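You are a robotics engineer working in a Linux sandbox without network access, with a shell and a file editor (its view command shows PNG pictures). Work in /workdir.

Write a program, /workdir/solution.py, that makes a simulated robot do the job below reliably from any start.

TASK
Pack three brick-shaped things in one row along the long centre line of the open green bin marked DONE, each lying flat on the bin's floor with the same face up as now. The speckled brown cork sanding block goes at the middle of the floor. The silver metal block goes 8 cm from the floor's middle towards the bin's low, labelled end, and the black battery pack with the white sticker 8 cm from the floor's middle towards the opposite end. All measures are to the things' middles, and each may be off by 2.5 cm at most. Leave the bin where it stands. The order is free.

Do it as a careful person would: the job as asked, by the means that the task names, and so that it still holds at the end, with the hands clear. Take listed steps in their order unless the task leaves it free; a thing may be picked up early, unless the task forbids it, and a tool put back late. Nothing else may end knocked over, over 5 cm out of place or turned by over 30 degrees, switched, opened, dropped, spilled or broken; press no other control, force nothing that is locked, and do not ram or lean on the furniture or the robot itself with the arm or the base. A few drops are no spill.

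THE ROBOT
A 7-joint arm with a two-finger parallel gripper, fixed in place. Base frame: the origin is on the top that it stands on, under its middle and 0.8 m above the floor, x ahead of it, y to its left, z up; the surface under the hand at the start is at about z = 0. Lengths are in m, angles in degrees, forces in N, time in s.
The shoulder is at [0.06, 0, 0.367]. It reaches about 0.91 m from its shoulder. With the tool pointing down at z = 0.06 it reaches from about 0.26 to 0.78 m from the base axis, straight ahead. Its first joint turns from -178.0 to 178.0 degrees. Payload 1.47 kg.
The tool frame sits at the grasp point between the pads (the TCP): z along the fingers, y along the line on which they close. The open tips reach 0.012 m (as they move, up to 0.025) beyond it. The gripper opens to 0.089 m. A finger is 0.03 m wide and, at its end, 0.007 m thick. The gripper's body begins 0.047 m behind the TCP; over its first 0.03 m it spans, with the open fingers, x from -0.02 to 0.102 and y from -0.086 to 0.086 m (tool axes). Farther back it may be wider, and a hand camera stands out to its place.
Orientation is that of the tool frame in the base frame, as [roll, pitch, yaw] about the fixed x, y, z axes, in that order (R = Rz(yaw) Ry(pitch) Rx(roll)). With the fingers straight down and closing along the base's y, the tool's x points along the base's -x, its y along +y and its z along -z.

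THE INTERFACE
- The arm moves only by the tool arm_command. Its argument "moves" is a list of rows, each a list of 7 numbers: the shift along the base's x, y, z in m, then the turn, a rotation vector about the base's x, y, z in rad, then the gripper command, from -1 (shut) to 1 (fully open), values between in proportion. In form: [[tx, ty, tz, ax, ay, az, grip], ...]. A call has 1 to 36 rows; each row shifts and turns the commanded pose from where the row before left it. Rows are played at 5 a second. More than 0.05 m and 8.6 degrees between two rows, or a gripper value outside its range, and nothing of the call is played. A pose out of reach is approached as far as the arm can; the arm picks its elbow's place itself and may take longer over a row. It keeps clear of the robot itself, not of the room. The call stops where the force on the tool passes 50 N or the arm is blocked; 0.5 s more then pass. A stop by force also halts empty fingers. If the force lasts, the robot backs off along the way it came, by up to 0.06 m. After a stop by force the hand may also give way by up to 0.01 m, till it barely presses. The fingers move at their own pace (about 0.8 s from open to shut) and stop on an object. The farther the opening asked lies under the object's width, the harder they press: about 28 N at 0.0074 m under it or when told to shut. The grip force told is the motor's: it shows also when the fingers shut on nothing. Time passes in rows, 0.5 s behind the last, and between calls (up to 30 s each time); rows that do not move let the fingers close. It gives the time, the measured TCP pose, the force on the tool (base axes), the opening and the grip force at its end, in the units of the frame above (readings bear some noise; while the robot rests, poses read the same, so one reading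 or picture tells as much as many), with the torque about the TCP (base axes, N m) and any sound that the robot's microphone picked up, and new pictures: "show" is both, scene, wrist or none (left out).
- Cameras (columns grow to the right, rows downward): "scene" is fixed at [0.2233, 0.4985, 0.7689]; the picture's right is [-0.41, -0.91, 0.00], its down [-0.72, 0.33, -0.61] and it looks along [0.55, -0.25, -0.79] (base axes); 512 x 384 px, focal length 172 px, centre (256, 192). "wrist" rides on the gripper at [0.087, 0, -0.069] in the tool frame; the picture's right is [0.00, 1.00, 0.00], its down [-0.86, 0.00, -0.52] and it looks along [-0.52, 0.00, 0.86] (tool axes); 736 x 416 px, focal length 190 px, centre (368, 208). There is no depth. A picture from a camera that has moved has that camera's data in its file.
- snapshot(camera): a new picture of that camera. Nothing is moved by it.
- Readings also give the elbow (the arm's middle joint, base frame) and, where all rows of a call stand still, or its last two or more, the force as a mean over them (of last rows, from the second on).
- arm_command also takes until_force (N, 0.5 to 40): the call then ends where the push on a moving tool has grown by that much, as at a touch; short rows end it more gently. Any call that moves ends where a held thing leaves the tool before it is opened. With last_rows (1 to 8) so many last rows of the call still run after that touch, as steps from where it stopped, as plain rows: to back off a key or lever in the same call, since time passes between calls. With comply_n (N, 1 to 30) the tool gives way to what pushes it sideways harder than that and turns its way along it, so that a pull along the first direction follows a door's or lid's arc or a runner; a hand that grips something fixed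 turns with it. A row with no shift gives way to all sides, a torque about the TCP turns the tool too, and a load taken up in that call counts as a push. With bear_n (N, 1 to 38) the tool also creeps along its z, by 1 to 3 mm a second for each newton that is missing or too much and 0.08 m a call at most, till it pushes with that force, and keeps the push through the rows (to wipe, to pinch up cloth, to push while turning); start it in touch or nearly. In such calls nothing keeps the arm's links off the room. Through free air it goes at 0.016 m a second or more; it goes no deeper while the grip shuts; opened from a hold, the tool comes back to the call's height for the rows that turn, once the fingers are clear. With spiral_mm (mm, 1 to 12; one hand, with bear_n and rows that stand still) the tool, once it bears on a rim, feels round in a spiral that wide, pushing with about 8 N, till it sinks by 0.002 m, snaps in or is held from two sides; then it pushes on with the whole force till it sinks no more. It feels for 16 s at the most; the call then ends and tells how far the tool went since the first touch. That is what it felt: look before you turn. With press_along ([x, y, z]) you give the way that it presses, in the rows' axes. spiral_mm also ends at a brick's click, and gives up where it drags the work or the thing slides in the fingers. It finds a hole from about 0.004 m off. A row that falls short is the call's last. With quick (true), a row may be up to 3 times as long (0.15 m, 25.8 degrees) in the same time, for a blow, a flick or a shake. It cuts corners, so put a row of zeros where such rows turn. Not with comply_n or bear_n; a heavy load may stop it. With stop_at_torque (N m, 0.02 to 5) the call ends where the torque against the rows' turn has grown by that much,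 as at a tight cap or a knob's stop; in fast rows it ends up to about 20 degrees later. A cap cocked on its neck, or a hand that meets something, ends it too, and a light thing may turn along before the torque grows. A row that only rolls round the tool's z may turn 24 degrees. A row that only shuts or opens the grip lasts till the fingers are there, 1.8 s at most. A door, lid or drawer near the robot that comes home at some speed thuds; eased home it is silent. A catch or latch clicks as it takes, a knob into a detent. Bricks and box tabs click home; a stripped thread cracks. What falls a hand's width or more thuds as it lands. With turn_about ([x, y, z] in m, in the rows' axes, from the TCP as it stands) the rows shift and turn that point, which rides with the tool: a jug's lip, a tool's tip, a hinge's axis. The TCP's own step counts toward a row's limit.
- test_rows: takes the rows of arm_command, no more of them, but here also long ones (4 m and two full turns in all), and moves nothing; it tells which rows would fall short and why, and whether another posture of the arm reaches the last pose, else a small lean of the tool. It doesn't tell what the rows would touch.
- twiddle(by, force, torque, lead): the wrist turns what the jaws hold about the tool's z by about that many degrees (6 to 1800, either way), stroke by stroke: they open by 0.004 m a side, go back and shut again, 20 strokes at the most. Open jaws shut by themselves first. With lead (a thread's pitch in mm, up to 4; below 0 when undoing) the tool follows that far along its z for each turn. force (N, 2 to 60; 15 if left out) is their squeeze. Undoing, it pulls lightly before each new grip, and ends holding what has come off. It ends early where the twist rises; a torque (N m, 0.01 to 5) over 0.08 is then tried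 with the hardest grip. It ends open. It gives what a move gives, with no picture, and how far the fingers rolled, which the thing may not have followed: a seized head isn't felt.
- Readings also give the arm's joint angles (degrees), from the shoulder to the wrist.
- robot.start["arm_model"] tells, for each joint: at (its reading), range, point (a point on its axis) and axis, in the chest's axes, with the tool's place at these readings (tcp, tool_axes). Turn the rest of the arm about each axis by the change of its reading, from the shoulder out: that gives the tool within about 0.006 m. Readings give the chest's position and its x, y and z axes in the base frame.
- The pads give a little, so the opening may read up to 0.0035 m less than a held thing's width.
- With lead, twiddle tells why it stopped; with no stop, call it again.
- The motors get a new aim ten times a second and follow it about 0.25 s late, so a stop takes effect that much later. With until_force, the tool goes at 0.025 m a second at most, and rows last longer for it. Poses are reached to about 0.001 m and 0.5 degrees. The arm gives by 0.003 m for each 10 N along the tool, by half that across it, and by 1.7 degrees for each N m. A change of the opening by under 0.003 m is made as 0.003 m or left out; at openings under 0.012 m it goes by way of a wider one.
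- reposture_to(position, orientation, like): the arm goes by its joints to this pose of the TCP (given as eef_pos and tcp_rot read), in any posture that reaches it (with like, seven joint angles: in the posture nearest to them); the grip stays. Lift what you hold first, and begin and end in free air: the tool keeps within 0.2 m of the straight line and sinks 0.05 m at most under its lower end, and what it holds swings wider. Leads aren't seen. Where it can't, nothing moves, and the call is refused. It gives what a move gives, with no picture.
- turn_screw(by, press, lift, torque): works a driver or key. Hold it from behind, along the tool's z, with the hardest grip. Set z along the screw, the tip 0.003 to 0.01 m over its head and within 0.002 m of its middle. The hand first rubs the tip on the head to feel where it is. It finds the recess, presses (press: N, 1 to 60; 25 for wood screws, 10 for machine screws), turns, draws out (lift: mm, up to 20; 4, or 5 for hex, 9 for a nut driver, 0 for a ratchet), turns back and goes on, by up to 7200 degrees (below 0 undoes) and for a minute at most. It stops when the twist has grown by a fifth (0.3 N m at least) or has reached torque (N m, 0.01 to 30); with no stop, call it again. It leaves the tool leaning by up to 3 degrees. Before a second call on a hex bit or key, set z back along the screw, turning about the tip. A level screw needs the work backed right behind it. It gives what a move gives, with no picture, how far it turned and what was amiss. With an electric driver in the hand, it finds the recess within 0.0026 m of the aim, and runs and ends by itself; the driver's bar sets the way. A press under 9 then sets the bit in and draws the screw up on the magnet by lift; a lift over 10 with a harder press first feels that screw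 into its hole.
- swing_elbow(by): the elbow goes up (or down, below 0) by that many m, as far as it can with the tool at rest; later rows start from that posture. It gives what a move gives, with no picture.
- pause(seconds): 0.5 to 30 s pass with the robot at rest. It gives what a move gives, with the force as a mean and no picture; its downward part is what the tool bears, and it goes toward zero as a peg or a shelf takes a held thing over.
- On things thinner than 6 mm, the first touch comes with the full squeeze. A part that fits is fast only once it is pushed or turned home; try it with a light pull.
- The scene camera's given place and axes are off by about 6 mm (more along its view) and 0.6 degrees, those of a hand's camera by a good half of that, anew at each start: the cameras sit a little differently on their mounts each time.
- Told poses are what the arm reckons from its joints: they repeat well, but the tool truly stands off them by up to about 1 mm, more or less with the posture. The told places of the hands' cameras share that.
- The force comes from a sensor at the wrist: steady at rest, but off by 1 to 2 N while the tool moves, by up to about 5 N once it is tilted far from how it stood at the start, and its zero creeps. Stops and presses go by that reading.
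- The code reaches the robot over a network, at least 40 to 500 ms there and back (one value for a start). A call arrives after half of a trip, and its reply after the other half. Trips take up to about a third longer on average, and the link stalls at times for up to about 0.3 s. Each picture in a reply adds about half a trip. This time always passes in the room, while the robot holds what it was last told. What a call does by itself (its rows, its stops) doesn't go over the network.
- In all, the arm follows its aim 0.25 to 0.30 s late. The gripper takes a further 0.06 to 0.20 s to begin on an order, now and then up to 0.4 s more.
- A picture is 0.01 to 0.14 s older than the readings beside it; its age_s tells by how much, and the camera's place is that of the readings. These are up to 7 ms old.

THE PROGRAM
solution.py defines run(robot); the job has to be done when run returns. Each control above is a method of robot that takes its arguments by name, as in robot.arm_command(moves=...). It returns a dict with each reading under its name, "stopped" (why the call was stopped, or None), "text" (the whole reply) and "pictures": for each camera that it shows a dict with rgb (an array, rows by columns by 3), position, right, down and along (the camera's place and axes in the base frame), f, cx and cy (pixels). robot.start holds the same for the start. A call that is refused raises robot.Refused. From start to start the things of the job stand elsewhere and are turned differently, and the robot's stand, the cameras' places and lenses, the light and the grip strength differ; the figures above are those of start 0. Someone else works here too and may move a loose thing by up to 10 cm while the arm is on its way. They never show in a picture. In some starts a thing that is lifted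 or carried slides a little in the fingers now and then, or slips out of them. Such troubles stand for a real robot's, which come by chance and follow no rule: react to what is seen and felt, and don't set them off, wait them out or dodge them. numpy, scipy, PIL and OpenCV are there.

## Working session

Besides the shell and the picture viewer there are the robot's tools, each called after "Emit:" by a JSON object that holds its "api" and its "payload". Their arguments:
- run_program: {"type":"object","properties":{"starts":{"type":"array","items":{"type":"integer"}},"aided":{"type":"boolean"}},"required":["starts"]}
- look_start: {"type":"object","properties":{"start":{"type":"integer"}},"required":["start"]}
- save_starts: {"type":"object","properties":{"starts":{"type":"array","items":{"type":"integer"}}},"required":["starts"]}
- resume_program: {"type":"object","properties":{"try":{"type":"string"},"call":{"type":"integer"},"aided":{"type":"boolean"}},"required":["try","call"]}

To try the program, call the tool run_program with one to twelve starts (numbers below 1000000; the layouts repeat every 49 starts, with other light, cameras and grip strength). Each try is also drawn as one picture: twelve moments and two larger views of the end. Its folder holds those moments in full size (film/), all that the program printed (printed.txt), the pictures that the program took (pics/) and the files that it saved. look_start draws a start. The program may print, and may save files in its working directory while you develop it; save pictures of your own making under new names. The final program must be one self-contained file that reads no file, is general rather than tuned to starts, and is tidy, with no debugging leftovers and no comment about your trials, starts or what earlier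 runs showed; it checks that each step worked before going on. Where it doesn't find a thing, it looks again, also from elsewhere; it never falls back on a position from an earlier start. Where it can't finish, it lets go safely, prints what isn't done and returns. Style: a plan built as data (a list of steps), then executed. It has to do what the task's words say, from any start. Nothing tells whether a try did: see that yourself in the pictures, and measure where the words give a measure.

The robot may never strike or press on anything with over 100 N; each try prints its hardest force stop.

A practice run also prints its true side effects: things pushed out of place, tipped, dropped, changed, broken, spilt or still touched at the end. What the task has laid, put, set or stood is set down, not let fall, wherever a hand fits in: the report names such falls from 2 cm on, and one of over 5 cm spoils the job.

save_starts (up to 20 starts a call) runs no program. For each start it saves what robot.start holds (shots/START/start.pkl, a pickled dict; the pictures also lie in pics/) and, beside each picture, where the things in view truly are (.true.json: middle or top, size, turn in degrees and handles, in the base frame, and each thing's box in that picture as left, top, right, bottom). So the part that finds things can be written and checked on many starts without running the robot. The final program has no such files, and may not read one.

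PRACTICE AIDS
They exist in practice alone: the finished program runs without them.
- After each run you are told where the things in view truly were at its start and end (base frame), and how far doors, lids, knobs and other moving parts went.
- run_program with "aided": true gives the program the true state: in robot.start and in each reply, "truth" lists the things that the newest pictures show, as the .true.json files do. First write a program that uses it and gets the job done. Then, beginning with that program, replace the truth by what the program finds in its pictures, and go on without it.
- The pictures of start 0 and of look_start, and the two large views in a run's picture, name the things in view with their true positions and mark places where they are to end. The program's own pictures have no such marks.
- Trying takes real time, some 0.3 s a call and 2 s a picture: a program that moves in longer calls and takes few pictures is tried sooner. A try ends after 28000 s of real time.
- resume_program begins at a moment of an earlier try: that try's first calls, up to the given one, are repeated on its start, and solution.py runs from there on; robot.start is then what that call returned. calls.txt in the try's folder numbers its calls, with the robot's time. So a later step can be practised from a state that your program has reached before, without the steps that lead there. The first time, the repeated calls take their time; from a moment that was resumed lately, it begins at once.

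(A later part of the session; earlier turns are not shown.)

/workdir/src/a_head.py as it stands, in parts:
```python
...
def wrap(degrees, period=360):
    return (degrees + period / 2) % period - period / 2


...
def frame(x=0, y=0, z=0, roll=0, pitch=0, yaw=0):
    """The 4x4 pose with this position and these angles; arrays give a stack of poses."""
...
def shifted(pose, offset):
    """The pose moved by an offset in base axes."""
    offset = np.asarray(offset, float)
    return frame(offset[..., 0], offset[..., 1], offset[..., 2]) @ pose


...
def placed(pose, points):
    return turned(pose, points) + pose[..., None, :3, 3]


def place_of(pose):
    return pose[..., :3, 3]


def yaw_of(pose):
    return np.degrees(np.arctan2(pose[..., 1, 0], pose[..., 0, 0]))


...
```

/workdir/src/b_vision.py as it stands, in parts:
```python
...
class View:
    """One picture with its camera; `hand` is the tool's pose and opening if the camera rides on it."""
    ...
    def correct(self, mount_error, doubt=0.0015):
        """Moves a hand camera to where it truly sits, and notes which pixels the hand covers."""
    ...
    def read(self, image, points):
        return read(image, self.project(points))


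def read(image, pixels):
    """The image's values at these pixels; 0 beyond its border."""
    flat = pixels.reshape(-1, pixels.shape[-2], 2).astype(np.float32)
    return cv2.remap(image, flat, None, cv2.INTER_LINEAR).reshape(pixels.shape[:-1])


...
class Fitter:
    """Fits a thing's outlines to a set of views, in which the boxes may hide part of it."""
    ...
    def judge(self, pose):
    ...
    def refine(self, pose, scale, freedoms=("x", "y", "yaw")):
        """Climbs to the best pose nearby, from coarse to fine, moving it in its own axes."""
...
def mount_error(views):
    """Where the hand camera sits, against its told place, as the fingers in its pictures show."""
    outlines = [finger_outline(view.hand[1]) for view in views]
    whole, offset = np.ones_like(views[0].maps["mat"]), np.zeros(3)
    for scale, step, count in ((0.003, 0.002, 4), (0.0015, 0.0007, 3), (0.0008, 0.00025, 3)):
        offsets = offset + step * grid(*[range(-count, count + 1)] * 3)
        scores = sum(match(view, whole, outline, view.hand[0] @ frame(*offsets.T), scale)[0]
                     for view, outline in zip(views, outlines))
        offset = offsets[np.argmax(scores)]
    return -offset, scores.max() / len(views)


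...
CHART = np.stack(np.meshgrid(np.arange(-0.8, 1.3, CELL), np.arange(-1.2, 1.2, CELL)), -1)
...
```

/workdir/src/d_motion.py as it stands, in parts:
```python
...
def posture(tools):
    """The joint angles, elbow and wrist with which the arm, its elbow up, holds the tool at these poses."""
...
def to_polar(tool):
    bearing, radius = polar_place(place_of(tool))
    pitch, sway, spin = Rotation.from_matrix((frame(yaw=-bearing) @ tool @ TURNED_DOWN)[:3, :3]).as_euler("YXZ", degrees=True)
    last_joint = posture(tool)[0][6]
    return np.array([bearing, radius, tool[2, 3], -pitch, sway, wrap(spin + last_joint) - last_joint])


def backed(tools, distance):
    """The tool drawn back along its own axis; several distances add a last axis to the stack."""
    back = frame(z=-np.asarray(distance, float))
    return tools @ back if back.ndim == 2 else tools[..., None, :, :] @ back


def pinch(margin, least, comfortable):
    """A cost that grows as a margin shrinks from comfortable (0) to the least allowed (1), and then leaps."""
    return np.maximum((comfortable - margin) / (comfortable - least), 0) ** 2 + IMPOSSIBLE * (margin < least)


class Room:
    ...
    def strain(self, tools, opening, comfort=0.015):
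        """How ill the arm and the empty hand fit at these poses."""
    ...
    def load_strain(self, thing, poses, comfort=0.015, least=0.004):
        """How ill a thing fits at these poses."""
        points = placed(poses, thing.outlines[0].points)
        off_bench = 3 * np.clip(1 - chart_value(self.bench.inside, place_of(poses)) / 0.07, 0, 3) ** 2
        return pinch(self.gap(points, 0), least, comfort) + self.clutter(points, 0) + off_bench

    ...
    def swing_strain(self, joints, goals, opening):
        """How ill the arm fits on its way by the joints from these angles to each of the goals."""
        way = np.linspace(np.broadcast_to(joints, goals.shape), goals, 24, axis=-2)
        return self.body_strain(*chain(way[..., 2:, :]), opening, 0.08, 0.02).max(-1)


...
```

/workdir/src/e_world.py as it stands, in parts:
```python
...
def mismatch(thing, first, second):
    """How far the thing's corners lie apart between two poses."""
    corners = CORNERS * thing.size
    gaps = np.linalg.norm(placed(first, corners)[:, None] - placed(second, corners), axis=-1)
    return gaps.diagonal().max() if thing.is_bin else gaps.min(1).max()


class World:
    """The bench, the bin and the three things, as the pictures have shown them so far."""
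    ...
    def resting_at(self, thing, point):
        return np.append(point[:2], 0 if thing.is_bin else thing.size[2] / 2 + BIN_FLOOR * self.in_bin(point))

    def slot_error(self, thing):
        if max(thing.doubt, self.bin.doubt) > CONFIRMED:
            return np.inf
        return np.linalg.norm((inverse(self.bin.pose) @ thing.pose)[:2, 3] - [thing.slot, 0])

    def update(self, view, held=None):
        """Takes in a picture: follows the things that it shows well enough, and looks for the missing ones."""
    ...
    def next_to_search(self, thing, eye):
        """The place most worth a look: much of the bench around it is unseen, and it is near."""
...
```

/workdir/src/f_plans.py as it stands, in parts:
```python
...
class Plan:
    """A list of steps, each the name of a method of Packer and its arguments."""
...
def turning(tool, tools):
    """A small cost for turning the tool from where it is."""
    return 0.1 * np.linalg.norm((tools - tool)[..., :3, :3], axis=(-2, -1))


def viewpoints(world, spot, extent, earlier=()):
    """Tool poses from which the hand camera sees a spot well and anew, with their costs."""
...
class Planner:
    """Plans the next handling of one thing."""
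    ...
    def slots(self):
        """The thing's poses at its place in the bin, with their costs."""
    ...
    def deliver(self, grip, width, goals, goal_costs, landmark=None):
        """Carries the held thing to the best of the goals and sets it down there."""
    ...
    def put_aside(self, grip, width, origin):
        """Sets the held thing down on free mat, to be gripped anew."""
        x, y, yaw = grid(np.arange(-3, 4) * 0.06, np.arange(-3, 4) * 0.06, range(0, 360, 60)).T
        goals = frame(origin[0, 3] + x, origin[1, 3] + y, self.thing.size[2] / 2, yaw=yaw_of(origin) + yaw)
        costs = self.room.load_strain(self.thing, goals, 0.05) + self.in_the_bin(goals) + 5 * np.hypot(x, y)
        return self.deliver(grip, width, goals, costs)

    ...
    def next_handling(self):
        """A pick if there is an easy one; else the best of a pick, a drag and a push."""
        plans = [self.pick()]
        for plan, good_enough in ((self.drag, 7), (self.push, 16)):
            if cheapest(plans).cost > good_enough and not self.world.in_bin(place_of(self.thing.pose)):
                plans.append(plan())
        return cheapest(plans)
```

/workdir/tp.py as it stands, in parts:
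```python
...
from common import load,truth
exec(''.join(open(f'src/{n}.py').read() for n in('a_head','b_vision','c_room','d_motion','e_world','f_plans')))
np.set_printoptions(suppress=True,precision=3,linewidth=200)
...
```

```bash
cd /workdir; export OMP_NUM_THREADS=1; (python tp.py $(seq 0 48) > v/tp.txt 2>&1 &) ; cat > src/g_run.py <<'EOF'
# ---------------------------------------------------------------- doing it

ALLOWED_ERROR, AIMED_ERROR = 0.025, 0.017
MAX_ROWS = 36


class Setback(Exception):
    """A step didn't work out, so the handling has to be planned anew."""


class Arm:
    """Moves the tool through poses and keeps the latest readings."""

    def __init__(self, robot):
        self.robot, self.opening = robot, FULL_OPENING
        self.take(robot.start)

    def take(self, reply):
        self.tool = frame(*reply["eef_pos"], *reply["tcp_rot"])
        self.width, self.joints = reply["gripper_width"], np.array(reply["joint angles"])
        return reply["stopped"]

    def rows(self, poses, stride, degrees):
        rows, grip = [], float(np.clip(2 * self.opening / FULL_OPENING - 1, -1, 1))
        for last, pose in zip([self.tool, *poses], poses):
            shift, turn = place_of(pose) - place_of(last), Rotation.from_matrix((pose @ inverse(last))[:3, :3])
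            count = 1 + int(max(np.linalg.norm(shift) / stride, np.degrees(turn.magnitude()) / degrees))
            rows += [[*(shift / count).tolist(), *(turn.as_rotvec() / count).tolist(), grip]] * count
        return rows

    def reaches(self, poses):
        kept = np.unique(np.linspace(0, len(poses) - 1, MAX_ROWS).round().astype(int))
        return "fall short" not in self.robot.test_rows(moves=self.rows([poses[i] for i in kept], 4, 180))["text"]

    def move(self, poses, stride=0.04, **options):
        """Moves through the poses; returns why the arm stopped early, if it did."""
        rows = self.rows(poses, stride, 8)
        for first in range(0, len(rows), MAX_ROWS):
            stopped = self.take(self.robot.arm_command(moves=rows[first:first + MAX_ROWS], **options))
            if stopped:
                return stopped

    def swing(self, tool):
        """Goes by the joints to this pose, with the elbow up."""
        angles = Rotation.from_matrix(tool[:3, :3]).as_euler("xyz", degrees=True)
        return self.take(self.robot.reposture_to(position=place_of(tool).tolist(), orientation=angles.tolist(),
                                                 like=posture(tool)[0].tolist()))

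    def open_to(self, opening):
        if abs(opening - self.opening) > 1e-4:
            self.opening = opening
            self.move([self.tool])

    def off_posture(self):
        return np.abs(self.joints - posture(self.tool)[0])[:3].max() > 40

    def off_pose(self, tool):
        return np.linalg.norm((self.tool - tool)[:3] * [0.05, 0.05, 0.05, 1]) > 0.005

    def picture(self, camera):
        return self.robot.snapshot(camera=camera)["pictures"][camera]


class Packer:
    """Carries out the steps; each one checks its own outcome and raises Setback if that is wrong."""

    def __init__(self, robot):
        self.robot, self.arm, self.world = robot, Arm(robot), World()
        self.held = self.grip_pose = self.grip_width = self.origin = None
        self.way_out = None  # direction and height by which the hand leaves a tight place
        self.correction = np.eye(4)  # what the last look changed about the running plan's poses
        self.mount_error, self.finger_views = np.zeros(3), []

    def carry_out(self, steps):
        self.correction = np.eye(4)
        for action, *arguments in steps:
            getattr(self, action)(*arguments)

    # looking

    def hand_view(self, picture):
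        view = View(picture, (self.arm.tool, self.arm.width))
        if len(self.finger_views) < 5 and self.held is None:
            self.finger_views.append(View(picture, view.hand))
            self.mount_error = mount_error(self.finger_views)
        view.correct(self.mount_error)
        return view

    def observe(self):
        self.arm.take(self.robot.pause(seconds=0.5))
        view = self.hand_view(self.arm.picture("wrist"))
        if self.held:
            self.check_hold(view)
        self.world.update(view, self.held)

    def survey(self):
        pictures = self.robot.start["pictures"]
        self.world.update(View(pictures["scene"]))
        self.world.update(self.hand_view(pictures["wrist"]))

    def look_at(self, spot, extent, earlier):
        room = self.world.room(without=self.held)
        tools, costs = viewpoints(self.world, spot, extent, earlier)
        costs += room.strain(tools, self.arm.opening, 0.05) + turning(self.arm.tool, tools)
        if self.held:
            costs += room.load_strain(self.held, tools @ inverse(self.grip_pose), 0.05) + pinch(tools[:, 2, 3], 0.14, 0.17)
        if self.arm.off_posture():
            costs += room.swing_strain(self.arm.joints, posture(tools)[0], self.arm.opening)
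        if costs.min() < IMPOSSIBLE:
            self.travel(tools[np.argmin(costs)], None if self.held else FULL_OPENING)
            self.observe()
        earlier.append(tools[np.argmin(costs)])

    def locate(self, thing):
        """Looks at the thing from near; if it isn't where it was, searches the bench for it."""
        world, earlier = self.world, []
        thing.doubt = max(thing.doubt, 1.01 * CONFIRMED)
        world.bench.searched[:] = False
        for _ in range(16):
            if thing.pose is None:
                world.update(View(self.arm.picture("scene")), self.held)
            spot = world.next_to_search(thing, place_of(self.arm.tool)) if thing.pose is None else place_of(thing.pose)
            if spot is None:
                break
            self.look_at(spot, 0.3 if thing.pose is None else thing.size[0], earlier)
            if thing.doubt <= CONFIRMED:
                return
            if thing.pose is None:
                world.bench.searched |= np.linalg.norm(CHART - spot[:2], axis=-1) < 0.06
        raise LookupError(f"the {thing.name} wasn't found")

    def confirm(self, thing):
        """A last look before the hand goes in; small changes correct the plan, large ones end it."""
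        if thing is None:
            return
        before, grip = thing.pose, self.grip_pose
        self.observe()
        if thing.doubt > CONFIRMED or np.abs(placed(thing.pose, CORNERS * thing.size) - placed(before, CORNERS * thing.size)).max() > 0.007:
            raise Setback(f"the {thing.name} isn't where it was")
        if self.grip_pose is not grip:
            raise Setback(f"the {self.held.name} has slid in the fingers")
        self.correction = thing.pose @ inverse(before)

    def check_hold(self, view):
        """Finds how the held thing sits between the fingers."""
        thing = self.held
        self.check_grip()
        thing.pose = self.arm.tool @ inverse(self.grip_pose)
        fitter = Fitter(thing, [view], place_of(thing.pose), [])
        freedoms = ("x", "z", "pitch") if abs(self.grip_pose[1, 1]) > 0.7 else ("y", "z", "roll")
        expected, fit = fitter.judge(thing.pose), fitter.refine(thing.pose, 0.012, freedoms)
        if fit.support > max(WELL_SUPPORTED, expected.support + 0.15) and mismatch(thing, fit.pose, thing.pose) > 0.005:
            thing.pose, self.grip_pose = fit.pose, inverse(fit.pose) @ self.arm.tool

    def check_grip(self):
        if self.held and self.arm.width < self.grip_width - 0.007:
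            thing, self.held = self.held, None
            pose = self.arm.tool @ inverse(self.grip_pose)
            thing.pose, thing.doubt = frame(*self.world.resting_at(thing, place_of(pose)), yaw=yaw_of(pose)), 0.05
            raise Setback(f"the {thing.name} slipped out of the fingers")

    # moving

    def arrive(self, stopped, tool):
        self.check_grip()
        if stopped or self.arm.off_pose(tool):
            self.world.failed.append(tool)
            raise Setback(stopped or "the arm fell short")

    def travel(self, goal, opening, beyond=None):
        """Goes through free air to the goal, provided that the arm also reaches the pose beyond it."""
        arm = self.arm
        if opening is not None:
            arm.opening = opening
        if arm.off_posture():
            try:
                return self.arrive(arm.swing(goal), goal)
            except self.robot.Refused as refusal:
                self.arrive(str(refusal), goal)
        route = self.world.room(without=self.held).route(arm.tool, goal, max(arm.opening, arm.width), self.held, self.grip_pose)
        if route is None or not arm.reaches([*route, goal if beyond is None else beyond]):
            self.arrive("there is no way to that pose", goal if beyond is None else beyond)
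        self.arrive(arm.move(route[1:]), goal)

    def advance(self, tool):
        tool = self.correction @ tool
        self.way_out = (-tool[:3, 2], self.arm.tool[2, 3])
        self.arrive(self.arm.move([backed(tool, HOVER)]) or self.arm.move([tool], until_force=5), tool)

    def grip(self, thing, width):
        self.grip_width = width
        self.arm.open_to(width - 0.015)
        if not -0.006 < self.arm.width - width < 0.008:
            raise Setback(f"the fingers didn't close squarely on the {thing.name}")

    def lift(self, thing):
        self.held, self.origin, self.grip_pose = thing, thing.pose, inverse(thing.pose) @ self.arm.tool
        thing.set_down = False
        self.back_out()

    def slide(self, path, thing, outcome):
        path = self.correction @ np.array(path)
        thing.pose, thing.doubt = self.correction @ outcome, 0.05
        self.arrive(self.arm.move(path, until_force=14), path[-1])

    def lower(self, tool):
        """Lowers the held thing till it is felt to rest."""
        tool = self.correction @ tool
        self.way_out = (UP, self.arm.tool[2, 3])
        stopped = (self.arm.move([shifted(tool, CLEAR_OF_RIM * UP)])
                   or self.arm.move([shifted(tool, 0.01 * UP)], until_force=5)
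                   or self.arm.move([shifted(tool, -0.012 * UP)], 0.002, until_force=3))
        self.check_grip()
        if not stopped or self.arm.tool[2, 3] > tool[2, 3] + 0.014:
            self.world.failed.append(tool)
            raise Setback(f"the {self.held.name} didn't come to rest where it should")
        thing, self.held = self.held, None
        pose = self.arm.tool @ inverse(self.grip_pose)
        thing.pose, thing.set_down = frame(*self.world.resting_at(thing, place_of(pose)), yaw=yaw_of(pose)), True

    def let_go(self, opening):
        self.arm.open_to(min(opening, FULL_OPENING))
        self.back_out()

    def back_out(self):
        (direction, height), self.way_out = self.way_out, None
        goal = shifted(self.arm.tool, direction * max(height - self.arm.tool[2, 3], 0) / direction[2])
        self.arrive(self.arm.move([goal], 0.015), goal)

    def recover(self):
        """Gets the hand out of a tight place after a setback."""
        if self.way_out is not None:
            if self.held is None and 0 < self.arm.opening < self.arm.width - 0.002:
                self.arm.open_to(min(self.arm.width + RELEASE, FULL_OPENING))
            self.back_out()

    # the job

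    def is_packed(self, thing, error=AIMED_ERROR):
        return thing.set_down and thing is not self.held and self.world.slot_error(thing) < error

    def next_plan(self, thing):
        world = self.world
        if world.bin.doubt > CONFIRMED:
            self.locate(world.bin)
        if self.held:
            planner, hold = Planner(world, self.held, self.arm.tool), (self.grip_pose, self.grip_width)
            plan = planner.deliver(*hold, *planner.slots(), world.bin)
            return plan if plan.steps else planner.put_aside(*hold, self.origin)
        self.locate(thing)
        if self.is_packed(thing) or world.bin.doubt > CONFIRMED:
            return Plan(0)
        return Planner(world, thing, self.arm.tool).next_handling()

    def pack(self, thing):
        """Plans and carries out handlings till the thing is seen in its place, or nothing more can be tried."""
        for _ in range(20):
            try:
                self.recover()
                plan = self.next_plan(thing)
                if self.is_packed(thing) or plan.cost == np.inf:
                    return
                self.carry_out(plan.steps)
            except Setback as setback:
                print(f"Packing the {thing.name}: {setback}; planning anew.")
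            except LookupError as missing:
                print(f"Packing the {thing.name}: {missing}.")
                return

    def pack_what_is_left(self):
        for thing in self.world.bricks:
            if not self.is_packed(thing):
                self.pack(thing)

    def report(self):
        undone = [thing.name for thing in self.world.bricks if not self.is_packed(thing, ALLOWED_ERROR)]
        print("Not done: " + ", ".join(f"the {name} isn't in its place" for name in undone) + "." if undone
              else "All three things lie in their places in the bin.")


def run(robot):
    packer = Packer(robot)
    cork, silver, battery = packer.world.bricks
    packer.carry_out([("survey",), ("pack", cork), ("pack", silver), ("pack", battery), ("pack_what_is_left",), ("report",)])
EOF
sed -i 's/    return -offset, scores.max() \/ len(views)/    return -offset/' src/b_vision.py
cat > src/z_dev.py <<'EOF'


# ======== DEV LOGGING (not part of the final program) ========
import time as _time
np.set_printoptions(suppress=True, precision=3, linewidth=200)
_NAMES = {'cork sanding block': ('sanding block', 0), 'silver block': ('hinge block', 0), 'battery pack': ('battery pack', 90), 'bin': ('parts bin', 90)}
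_S = {'truth': {}, 't': 0, 'n': 0}
_VERBOSE = VERBOSE_FLAG


def _wrap_method(cls, name, before=None, after=None):
    old = getattr(cls, name)
    def new(self, *a, **k):
        if before: before(self, *a, **k)
        r = old(self, *a, **k)
        if after: after(self, r, *a, **k)
        return r
    setattr(cls, name, new)


def _pic(self, camera):
    r = self.robot.snapshot(camera=camera)
    _S['truth'] = {t['name']: t for t in r.get('truth', [])}
    _S['n'] += 1
    return r['pictures'][camera]
Arm.picture = _pic


def _take(self, r, reply):
    _S['t'] = reply['time_s']; _S['reply'] = reply
    if reply['stopped']: print('      stop:', reply['stopped'][:70], reply['eef_pos'], 'F', reply['force'], 'w', reply['gripper_width'])
_wrap_method(Arm, 'take', after=_take)


def _upd(self, r, view, held=None):
    o = '    pic%d %s' % (_S['n'], 'W' if view.hand else 'S')
    for th in self.things:
        n, dy = _NAMES[th.name]
        if th.pose is None: o += ' | %s --' % th.name[:3]; continue
        o += ' | %s d%.0f s%.2f' % (th.name[:3], min(th.doubt * 1000, 99), th.support)
        if n in _S['truth']:
            T = _S['truth'][n]; e = (place_of(th.pose) - T['centre']) * 1000
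            o += ' e(%.0f,%.0f%s)%.0f' % (e[0], e[1], '' if th.is_bin else ',%.0f' % e[2], wrap(yaw_of(th.pose) - T['yaw'] - dy, 360 if th.is_bin else 180))
            if T['tilt'] > 1: o += ' TILT%.0f' % T['tilt']
        elif not _S['truth']: o += ' (%.3f,%.3f)' % tuple(place_of(th.pose)[:2])
    if _VERBOSE: print(o)
_wrap_method(World, 'update', after=_upd)
_wrap_method(Packer, 'travel', after=lambda s, r, g, *a: _VERBOSE and print('  t%.0f at' % _S['t'], np.round(to_polar(g), 2), 'dq', np.round(s.arm.joints - posture(s.arm.tool)[0]), 'mount', np.round(s.mount_error * 1000, 1)))
_wrap_method(Packer, 'grip', after=lambda s, r, th, w: _VERBOSE and print('  grip w %.4f of %.3f' % (s.arm.width, w), _S['reply']['finger_force'], 'F', _S['reply']['force']))
_wrap_method(Packer, 'next_plan', after=lambda s, p, th: print('t%.0f PLAN' % _S['t'], th.name[:6], '%.1f' % p.cost, {'lift': 'pick', 'let_go': 'deliver' if s.held else 'drag', 'back_out': 'push'}[p.steps[-1][0]] if p.steps else 'err %.4f' % s.world.slot_error(th), np.round(to_polar(p.steps[2][1]), 2) if p.steps else ''))
_wrap_method(Arm, 'reaches', after=lambda s, r, poses: r or print('      test_rows:', s.robot.test_rows(moves=s.rows([poses[i] for i in np.unique(np.linspace(0, len(poses) - 1, MAX_ROWS).round().astype(int))], 4, 180))['text'][:300], len(poses)))
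EOF
cat > build.sh <<'EOF'
#!/bin/bash
# build.sh [dev|quiet]
cd /workdir
python - "$1" <<'PY'
import sys
parts=[open(f'src/{n}.py').read().strip('\n') for n in('a_head','b_vision','c_room','d_motion','e_world','f_plans','g_run')]
s='\n\n\n'.join(parts)+'\n'
if sys.argv[1]: s+=open('src/z_dev.py').read().replace('VERBOSE_FLAG',str(sys.argv[1]=='dev'))
open('solution.py','w').write(s)
PY
python -c "import ast;ast.parse(open('/workdir/solution.py').read())"; wc -l solution.py
EOF
chmod +x build.sh; ./build.sh dev; sleep 100; cat v/tp.txt | awk '$5>3.0 || $3!="pick"'
```

```text
1393 solution.py
 0 cork sa pick     cost   0.6 at R0.59 polar [  0.59  -0.     0.   -94.76] 0.4s w 0.062 slot [0. 0.] -90 c 0.1 route 25
 1 cork sa pick     cost   0.1 at R0.58 polar [  0.58  -0.73  -9.97 -94.23] 0.3s w 0.062 slot [0. 0.] 90 c 0.2 route 15
 2 cork sa pick     cost   0.3 at R0.62 polar [ 0.62  0.92  9.96 84.71] 0.4s w 0.062 slot [0. 0.] -90 c 0.2 route 16
 3 cork sa pick     cost   0.7 at R0.28 polar [   0.29   -0.      0.   -111.12] 0.4s w 0.062 slot [0. 0.] 90 c 0.2 route 24
 4 cork sa pick     cost   0.4 at R0.23 polar [   0.23   -2.51   -9.68 -104.59] 0.4s w 0.062 slot [0. 0.] 90 c 0.2 route 16
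 5 cork sa pick     cost   1.6 at R0.73 polar [ 0.73  8.25  9.   81.86] 0.4s w 0.062 slot [0. 0.] -90 c 0.2 route 15
 6 cork sa drag     cost   6.3 at R0.78 polar [ 0.77 15.    0.02 90.07] 1.6s move [-0.09  0.  ] 0
 6 cork sa pick     cost   0.3 at R0.69 polar [  0.69  -0.02 -10.   -90.13] 0.4s w 0.062 slot [0. 0.] -90 c 0.2 route 25
 7 cork sa pick     cost   1.0 at R0.20 polar [  0.22 -15.38 -12.95  39.18] 0.4s w 0.062 slot [0. 0.] 90 c 0.2 route 21
 8 cork sa pick     cost   1.5 at R0.72 polar [  0.72   6.93  -0.97 -97.93] 0.3s w 0.062 slot [0. 0.] 90 c 0.2 route 28
 9 cork sa pick     cost   0.6 at R0.71 polar [  0.71   0.22 -10.   -88.75] 0.4s w 0.062 slot [0. 0.] 90 c 0.1 route 14
10 cork sa drag     cost   7.3 at R0.78 polar [  0.77  16.03  -8.23 -82.21] 1.4s move [-0.09  0.  ] 0
10 cork sa pick     cost   0.9 at R0.69 polar [ 0.69  0.72 -9.97 94.16] 0.3s w 0.062 slot [-0.  0.] 90 c 0.4 route 17
11 cork sa drag     cost   4.7 at R0.18 polar [  0.19 -23.65 -19.02  36.65] 1.5s move [ 0.075 -0.13 ] 0
11 cork sa pick     cost   0.3 at R0.32 polar [ 0.32  8.67  5.   29.72] 0.4s w 0.062 slot [0. 0.] -90 c 0.3 route 31
12 cork sa pick     cost   0.9 at R0.22 polar [ 0.24 -9.88  1.53 -8.74] 0.4s w 0.062 slot [0. 0.] 90 c 0.3 route 17
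13 cork sa pick     cost   0.2 at R0.64 polar [   0.64   -2.72   -9.63 -105.86] 0.3s w 0.062 slot [-0.  0.] -90 c 0.3 route 14
14 cork sa pick     cost   1.4 at R0.73 polar [  0.72   7.     0.21 -88.27] 0.4s w 0.062 slot [0. 0.] -90 c 0.4 route 14
15 cork sa push     cost  18.3 at R0.80 polar [ 0.78 24.89  2.38  5.12] 5.7s move [ 0.045 -0.009] -50
15 cork sa pick     cost   2.6 at R0.82 polar [   0.79   25.95   15.61 -151.05] 0.3s w 0.062 slot [0.    0.009] 90 c 1.0 route 14
15 silver  pick     cost   5.7 at R0.85 polar [  0.82  39.82  -8.16 162.07] 0.8s w 0.045 slot [-0.08  0.  ] 180 c 1.2 route 20
15 battery pick     cost   3.6 at R0.14 polar [   0.15  -19.66   -7.94 -140.34] 0.6s w 0.075 slot [0.08 0.  ] -90 c 0.6 route 16
16 cork sa pick     cost   1.0 at R0.20 polar [  0.22 -12.24 -15.94  51.69] 0.4s w 0.062 slot [ 0. -0.] 90 c 0.1 route 32
17 cork sa pick     cost   0.3 at R0.70 polar [ 0.7   1.05  9.95 83.96] 0.4s w 0.062 slot [-0.  0.] 90 c 0.1 route 20
18 cork sa pick     cost   0.7 at R0.23 polar [  0.23  -0.98  -9.95 -95.67] 0.3s w 0.062 slot [0. 0.] 90 c 0.3 route 39
19 cork sa pick     cost   0.3 at R0.61 polar [ 0.61 -0.64  9.98 93.69] 0.4s w 0.062 slot [-0.  0.] -90 c 0.3 route 13
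20 cork sa push     cost  19.2 at R0.84 polar [ 0.8  37.88  3.26  4.18] 3.8s move [0.007 0.033] -48
20 cork sa drag     cost   6.2 at R0.85 polar [ 0.81 44.86 24.92 22.95] 1.4s move [-0.09  0.  ] 0
20 cork sa pick     cost   0.8 at R0.77 polar [   0.74   17.29   10.21 -150.33] 0.3s w 0.062 slot [0. 0.] -90 c 0.3 route 20
```

Emit:
{"api": "run_program", "payload": {"starts": [1], "aided": true}}

```text
start 1: the program ran to its end; ended at 952 s after 656 calls; force stops 0; side effects: sander tipped; block was dropped, not set down; hinge block was let fall 9 cm into its place; picture: runs/008_start1/film.png
truly, at the start (base frame, m): sanding block middle [0.1, -0.583, 0.015], turned 0.0 degrees; riveted parts bin top [0.268, -0.253, 0.004], turned -82.0 degrees; hinge block middle [0.267, -0.594, 0.011], turned -90.0 degrees; battery pack middle [0.171, 0.18, 0.023], turned 16.0 degrees; parts bin middle [0.268, -0.253, 0.045], turned -82.0 degrees
truly, at the end (base frame, m): sanding block middle [0.272, -0.272, 0.019], turned -79.0 degrees; hinge block middle [0.283, -0.29, 0.045], turned -108.0 degrees; battery pack middle [0.171, 0.18, 0.023], turned 16.0 degrees; air cell middle [-0.198, -0.27, 0.017]; air cell middle [-0.198, -0.47, 0.017]; air cell middle [-0.198, -0.07, 0.017]; air cell middle [-0.198, -0.67, 0.017]
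truly, parts that move: upholstery bench second drawer slides from 0 (shut) to 331 (open) mm: 0 at the start, 0 to 0 on the way, 0 at the end
the last pose) 49
Packing the battery pack: there is no way to that pose; planning anew.
      test_rows: would fall short: row 25, 29, 30, 31, 32, 33, 34, 35, 36 (row 25: the arm would meet the robot's body; short by 0.012 m and 2.0 degrees; another posture of the arm reaches the last pose) 50
Packing the battery pack: there is no way to that pose; planning anew.
      test_rows: would fall short: row 26, 27, 28, 29, 30, 31, 32, 33, 34, 35, 36 (row 26: the arm would meet the robot's body; short by 0.021 m and 2.0 degrees; another posture of the arm reaches the last pose) 51
Packing the battery pack: there is no way to that pose; planning anew.
      test_rows: would fall short: row 27, 30, 31, 32, 33, 34, 35, 36 (row 27: the arm would meet the robot's body; short by 0.022 m and 1.0 degrees; another posture of the arm reaches the last pose) 49
Packing the battery pack: there is no way to that pose; planning anew.
      test_rows: would fall short: row 23, 30, 31, 32, 33, 34, 35, 36 (row 23: the arm would meet the robot's body; short by 0.045 m and 6.0 degrees; another posture of the arm reaches the last pose) 49
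Packing the battery pack: there is no way to that pose; planning anew.
      test_rows: would fall short: row 22, 27, 28, 29, 30, 31, 32, 33, 34, 35, 36 (row 22: the arm would meet the robot's body; short by 0.043 m and 10.0 degrees; another posture of the arm reaches the last pose) 49
Packing the battery pack: there is no way to that pose; planning anew.
      test_rows: would fall short: row 22, 23, 24, 25, 26, 27, 28, 29, 30, 31, 32, 33, 34, 35, 36 (row 22: the arm would meet the robot's body; short by 0.024 m and 5.0 degrees; another posture of the arm reaches the last pose) 49
Packing the battery pack: there is no way to that pose; planning anew.
      test_rows: would fall short: row 26, 27, 28, 29, 30, 31, 32, 33, 34, 35, 36 (row 26: the arm would meet the robot's body; short by 0.02 m and 3.0 degrees; another posture of the arm reaches the last pose) 47
Packing the battery pack: there is no way to that pose; planning anew.
      test_rows: would fall short: row 21, 24, 25, 26, 27, 28, 29, 30, 31, 32, 33, 34, 35, 36 (row 21: the arm would meet the robot's body; short by 0.017 m and 3.0 degrees; another posture of the arm reaches the last pose) 51
Packing the battery pack: there is no way to that pose; planning anew.
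Not done: the cork sanding block isn't in its place, the silver block isn't in its place, the battery pack isn't in its place.
```

```bash
cd /workdir; wc -l src/*; cut -c1-230 runs/008_start1/printed.txt | head -90
```

```text
  137 src/a_head.py
  338 src/b_vision.py
   55 src/c_room.py
  161 src/d_motion.py
   98 src/e_world.py
  259 src/f_plans.py
  284 src/g_run.py
   51 src/z_dev.py
 1383 total
    pic0 S | bin d19 s0.77 (0.263,-0.248) | cor d18 s0.82 (0.098,-0.580) | sil d18 s0.73 (0.266,-0.591) | bat d26 s0.44 (0.168,0.185)
    pic0 W | bin d13 s0.70 (0.266,-0.254) | cor d18 s0.82 (0.098,-0.580) | sil d13 s0.55 (0.271,-0.594) | bat d26 s0.44 (0.168,0.185)
  t7 at [-47.66   0.3    0.24  14.98  -0.84  23.87] dq [ 0. -0. -0.  0. -0. -0.  0.] mount [-2.   1.8  5. ]
    pic1 W | bin d4 s0.63 e(-6,0)-0 | cor -- | sil d6 s0.60 e(0,4,0)1 | bat d12 s0.53 e(-2,0,-1)2
    pic2 S | bin d4 s0.63 e(-6,0)-0 | cor d18 s0.82 e(-2,3,0)0 | sil d6 s0.60 e(0,4,0)1 | bat d12 s0.53 e(-2,0,-1)2
  t15 at [-86.5    0.54   0.15  15.     0.06  27.22] dq [ 13.   1. -12.  -0.  14.   1. -10.] mount [-1.6  2.   4.9]
    pic3 W | bin d4 s0.63 e(-6,0)-0 | cor d3 s0.85 e(-1,0,0)0 | sil d4 s0.70 e(-3,1,0)0 | bat d12 s0.53 e(-2,0,-1)2
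t16 PLAN cork s 0.2 pick [-86.39   0.58   0.03   0.64   9.98  86.33]
  t20 at [-87.58   0.58   0.1    0.43   9.99  87.54] dq [-3.  0.  4.  0. -2. -0. -0.] mount [-1.6  1.8  5. ]
    pic4 W | bin d4 s0.63 e(-6,0)-0 | cor d3 s0.78 e(-0,0,0)0 | sil d4 s0.70 e(-3,1,0)0 | bat d12 s0.53 e(-2,0,-1)2
  grip w 0.0620 of 0.062 20.9 F [0.0, 0.0, 0.5]
t30 PLAN cork s 0.2 deliver [-51.03   0.32   0.04   8.85  -5.29 -30.63]
      stop: stopped in row 1: the held thing left the tool; the commanded pose is  [0.0886, -0.5775, 0.1001] F [0.5, -0.3, 0.2] w 0.0472
Packing the cork sanding block: the cork sanding block slipped out of the fingers; planning anew.
  t36 at [-87.02   0.54   0.15  15.     0.06  27.22] dq [ 14.   1. -13.  -0.  15.   1. -11.] mount [-1.6  2.   5.1]
    pic5 W | bin d4 s0.63 e(-6,0)-0 | cor d3 s0.85 e(-0,0,0)1 | sil d4 s0.70 e(-3,1,0)0 | bat d12 s0.53 e(-2,0,-1)2
t37 PLAN cork s 0.2 pick [-87.53   0.58   0.03   0.29  10.    88.31]
  t41 at [-88.73   0.58   0.1    0.08  10.    89.53] dq [-3.  0.  3.  0. -1. -0. -1.] mount [-1.6  2.   5.1]
    pic6 W | bin d4 s0.63 e(-6,0)-0 | cor d3 s0.78 e(-1,0,0)1 | sil d4 s0.70 e(-3,1,0)0 | bat d12 s0.53 e(-2,0,-1)2
  grip w 0.0620 of 0.062 21.1 F [0.1, 0.1, 0.7]
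t51 PLAN cork s 0.2 deliver [-51.22   0.32   0.04   8.74  -4.88 -30.64]
      stop: stopped in row 20: the held thing left the tool; the commanded pose is [0.2549, -0.2629, 0.1588] F [0.1, -0.1, -0.1] w 0.0472
Packing the cork sanding block: the cork sanding block slipped out of the fingers; planning anew.
  t58 at [-53.17   0.32   0.16  -0.     0.   -27.38] dq [ 5.  0. -6.  0. -1. -0.  1.] mount [-1.6  2.   5.1]
    pic7 W | bin d4 s0.61 e(-8,-0)0 | cor d3 s0.68 e(-0,3,0)2 TILT180 | sil d4 s0.70 e(-3,1,0)0 | bat d12 s0.53 e(-2,0,-1)2
t59 PLAN cork s 0.3 pick [-60.91   0.31   0.04  -1.31  -9.92 -97.54]
  t66 at [-58.67   0.31   0.1   -1.7   -9.86 -99.81] dq [-5.  0.  3. -1. -9.  0.  8.] mount [-1.6  2.   5.1]
    pic8 W | bin d5 s0.64 e(-0,3)-0 | cor d3 s0.78 e(-1,-0,0)0 TILT180 | sil d4 s0.70 e(-3,1,0)0 | bat d12 s0.53 e(-2,0,-1)2
  grip w 0.0620 of 0.062 21.2 F [0.1, 0.2, 0.8]
t76 PLAN cork s 0.2 deliver [-50.25   0.32   0.04   8.61  -5.3  -31.42]
  t80 at [-50.25   0.32   0.16   8.61  -5.3  -31.42] dq [-1.  0. -1. -0. -6.  0.  5.] mount [-1.6  2.   5.1]
    pic9 W | bin d5 s0.66 e(34,6)-180 | cor d3 s0.78 e(0,2,-4)-0 TILT179 | sil d4 s0.70 e(-3,1,0)0 | bat d12 s0.53 e(-2,0,-1)2
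Packing the cork sanding block: the bin isn't where it was; planning anew.
t81 PLAN cork s 0.0 deliver [-45.67   0.35   0.04   7.7   -5.54 -35.55]
  t84 at [-45.67   0.35   0.16   7.7   -5.54 -35.55] dq [-4.  0.  2. -0. -4.  0.  4.] mount [-1.6  2.   5.1]
    pic10 W | bin d5 s0.56 e(43,7)-180 | cor d3 s0.78 e(-0,2,-4)0 TILT179 | sil d4 s0.70 e(-3,1,0)0 | bat d12 s0.53 e(-2,0,-1)2
Packing the cork sanding block: the bin isn't where it was; planning anew.
t85 PLAN cork s 0.0 deliver [-44.64   0.35   0.04   7.58  -5.7  -36.75]
  t88 at [-44.64   0.35   0.16   7.58  -5.7  -36.75] dq [-4.  0.  3. -0. -4. -0.  4.] mount [-1.6  2.   5.1]
    pic11 W | bin d5 s0.57 e(45,7)-180 | cor d3 s0.78 e(0,1,-4)0 TILT179 | sil d4 s0.70 e(-3,1,0)0 | bat d12 s0.53 e(-2,0,-1)2
      stop: stopped in row 9: the force on the tool changed by as much as was aske [0.312, -0.247, 0.0358] F [-0.2, 0.2, -0.5] w 0.062
  t104 at [-43.94   0.35   0.16  -0.    -0.   -27.35] dq [-2.  0.  2.  0.  0. -0. -0.] mount [-1.6  2.   5.1]
    pic12 W | bin d4 s0.74 e(19,34)-90 | cor d3 s0.77 e(-0,2,0)0 TILT180 | sil d4 s0.70 e(-3,1,0)0 | bat --
t105 PLAN cork s 2.0 pick [-44.39   0.35   0.04   4.27   5.55 -37.68]
  t108 at [-45.51   0.34   0.11   4.16   5.63 -36.55] dq [-1.  0.  3. -1.  9.  0. -7.] mount [-1.6  2.   5.1]
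    pic13 W | bin d16 s0.55 e(10,3)0 | cor d3 s0.72 e(-1,3,0)1 TILT180 | sil d4 s0.70 e(-3,1,0)0 | bat --
  grip w 0.0636 of 0.062 21.7 F [-0.1, 0.5, 0.2]
      stop: stopped in row 5: the held thing left the tool; the commanded pose is  [0.3004, -0.2462, 0.1065] F [-0.1, 0.5, -0.2] w 0.0468
Packing the cork sanding block: the cork sanding block slipped out of the fingers; planning anew.
  t122 at [-45.79   0.3    0.24  14.98  -0.82  23.93] dq [ 2.  0. -3. -0. -4.  0.  3.] mount [-1.6  2.   5.1]
    pic14 W | bin d4 s0.61 e(-6,0)-0 | cor d4 s0.84 e(-1,1,0)0 TILT180 | sil d4 s0.70 e(-3,1,0)0 | bat d12 s0.52 e(-2,-0,-1)4
  t127 at [-44.39   0.35   0.16   0.    -0.    27.35] dq [ 6. -0. -6. -0. -1. -0.  1.] mount [-1.6  2.   5.1]
    pic15 W | bin d4 s0.64 e(-5,1)-0 | cor d3 s0.57 e(-6,-0,0)-0 TILT180 | sil d4 s0.70 e(-3,1,0)0 | bat --
t128 PLAN cork s 1.7 pick [-44.77   0.35   0.04  -0.    -0.   -36.49]
  t134 at [-44.77   0.35   0.11  -0.    -0.   -36.49] dq [ 5.  0. -4. -0.  1.  0. -1.] mount [-1.6  2.   5.1]
    pic16 W | bin d4 s0.64 e(-5,1)-0 | cor d3 s0.70 e(-2,4,0)0 TILT180 | sil d4 s0.70 e(-3,1,0)0 | bat --
  grip w 0.0620 of 0.062 21.0 F [0.1, 0.8, 0.5]
t145 PLAN cork s 0.0 deliver [-51.24   0.32   0.04  -0.17   0.1  -30.58]
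  t146 at [-51.24   0.32   0.16  -0.17   0.1  -30.58] dq [ 8. -0. -9.  0. -3. -0.  2.] mount [-1.6  2.   5.1]
    pic17 W | bin d4 s0.58 e(-8,0)0 | cor d3 s0.70 e(-1,3,-4)-0 TILT180 | sil d4 s0.70 e(-3,1,0)0 | bat --
Packing the cork sanding block: the cork sanding block has slid in the fingers; planning anew.
t148 PLAN cork s 0.0 deliver [-51.54   0.32   0.05  -0.85   0.49 -29.93]
  t150 at [-51.54   0.32   0.17  -0.85   0.49 -29.93] dq [ 9. -0. -9.  0. -3. -0.  2.] mount [-1.6  2.   5.1]
    pic18 W | bin d4 s0.57 e(-8,0)0 | cor d3 s0.70 e(-0,2,-4)-1 TILT179 | sil d4 s0.70 e(-3,1,0)0 | bat --
      stop: stopped in row 8: the force on the tool changed by as much as was aske [0.2604, -0.2518, 0.0447] F [-0.2, 0.5, -0.3] w 0.062
  t167 at [-51.19   0.32   0.16  -0.     0.   -27.39] dq [ 7.  0. -8. -0. -2. -0.  2.] mount [-1.6  2.   5.1]
    pic19 W | bin d4 s0.60 e(-8,0)0 | cor d3 s0.77 e(-0,3,0)-0 TILT180 | sil d4 s0.70 e(-3,1,0)0 | bat --
t168 PLAN cork s 0.0 err 0.0007 
  t173 at [-70.98   0.58   0.11  15.     0.     0.  ] dq [ 8.  0. -8. -0. 12.  0. -9.] mount [-1.6  2.   5.1]
    pic20 W | bin d4 s0.60 e(-8,0)0 | cor d3 s0.77 e(-0,3,0)-0 TILT180 | sil d3 s0.70 e(-1,-1,0)0 | bat --
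t174 PLAN silver 0.4 pick [-70.85   0.63   0.03  -0.    -0.   -18.69]
  t178 at [-70.85   0.63   0.1   -0.    -0.   -18.69] dq [ 10.   1. -13.  -0.  14.   1.  -8.] mount [-1.6  2.   5.1]
    pic21 W | bin d4 s0.60 e(-8,0)0 | cor d3 s0.77 e(-0,3,0)-0 TILT180 | sil d3 s0.75 e(-1,0,0)0 | bat --
  grip w 0.0448 of 0.045 21.1 F [1.0, 0.3, 0.0]
      stop: stopped in row 5: the held thing left the tool; the commanded pose is  [0.2653, -0.5943, 0.0945] F [-0.1, 0.3, -0.1] w 0.03
Packing the silver block: the silver block slipped out of the fingers; planning anew.
  t190 at [-70.95   0.59   0.11  15.     0.     0.  ] dq [  9.   0.  -8.  -0.  14.   1. -10.] mount [-1.6  2.   5.1]
    pic22 W | bin d4 s0.60 e(-8,0)0 | cor d3 s0.77 e(-0,3,0)-0 TILT180 | sil d3 s0.69 e(0,-1,0)0 | bat --
t191 PLAN silver 0.4 pick [-70.92   0.63   0.03  -0.     0.   -18.62]
  t195 at [-70.92   0.63   0.1   -0.     0.   -18.62] dq [ 11.   1. -14.  -0.  14.   1.  -8.] mount [-1.6  2.   5.1]
    pic23 W | bin d4 s0.60 e(-8,0)0 | cor d3 s0.77 e(-0,3,0)-0 TILT180 | sil d3 s0.76 e(-1,-1,0)0 | bat --
  grip w 0.0448 of 0.045 21.2 F [0.6, 0.6, 0.0]
t205 PLAN silver 0.4 deliver [ -65.5     0.29    0.04    0.15    0.16 -106.57]
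      stop: stopped in row 6: the held thing left the tool; the commanded pose is  [0.2331, -0.463, 0.1025] F [-0.2, 0.6, -0.3] w 0.0296
Packing the silver block: the silver block slipped out of the fingers; planning anew.
  t210 at [-68.57   0.45   0.11  15.    -0.24 -27.88] dq [ 16.   1. -12.  -1.  25.   1. -19.] mount [-1.6  2.   5.1]
    pic24 W | bin d4 s0.60 e(-8,0)0 | cor d3 s0.77 e(-0,3,0)-0 TILT180 | sil d3 s0.73 e(0,0,0)1 | bat --
t211 PLAN silver 0.4 pick [-70.4    0.54   0.03  -0.     0.   -29.07]
  t215 at [-70.4    0.54   0.1   -0.     0.   -29.07] dq [ 18.   2. -20.  -1.  19.   2. -13.] mount [-1.6  2.   5.1]
    pic25 W | bin d4 s0.60 e(-8,0)0 | cor d3 s0.77 e(-0,3,0)-0 TILT180 | sil d3 s0.73 e(-0,0,0)1 | bat --
```

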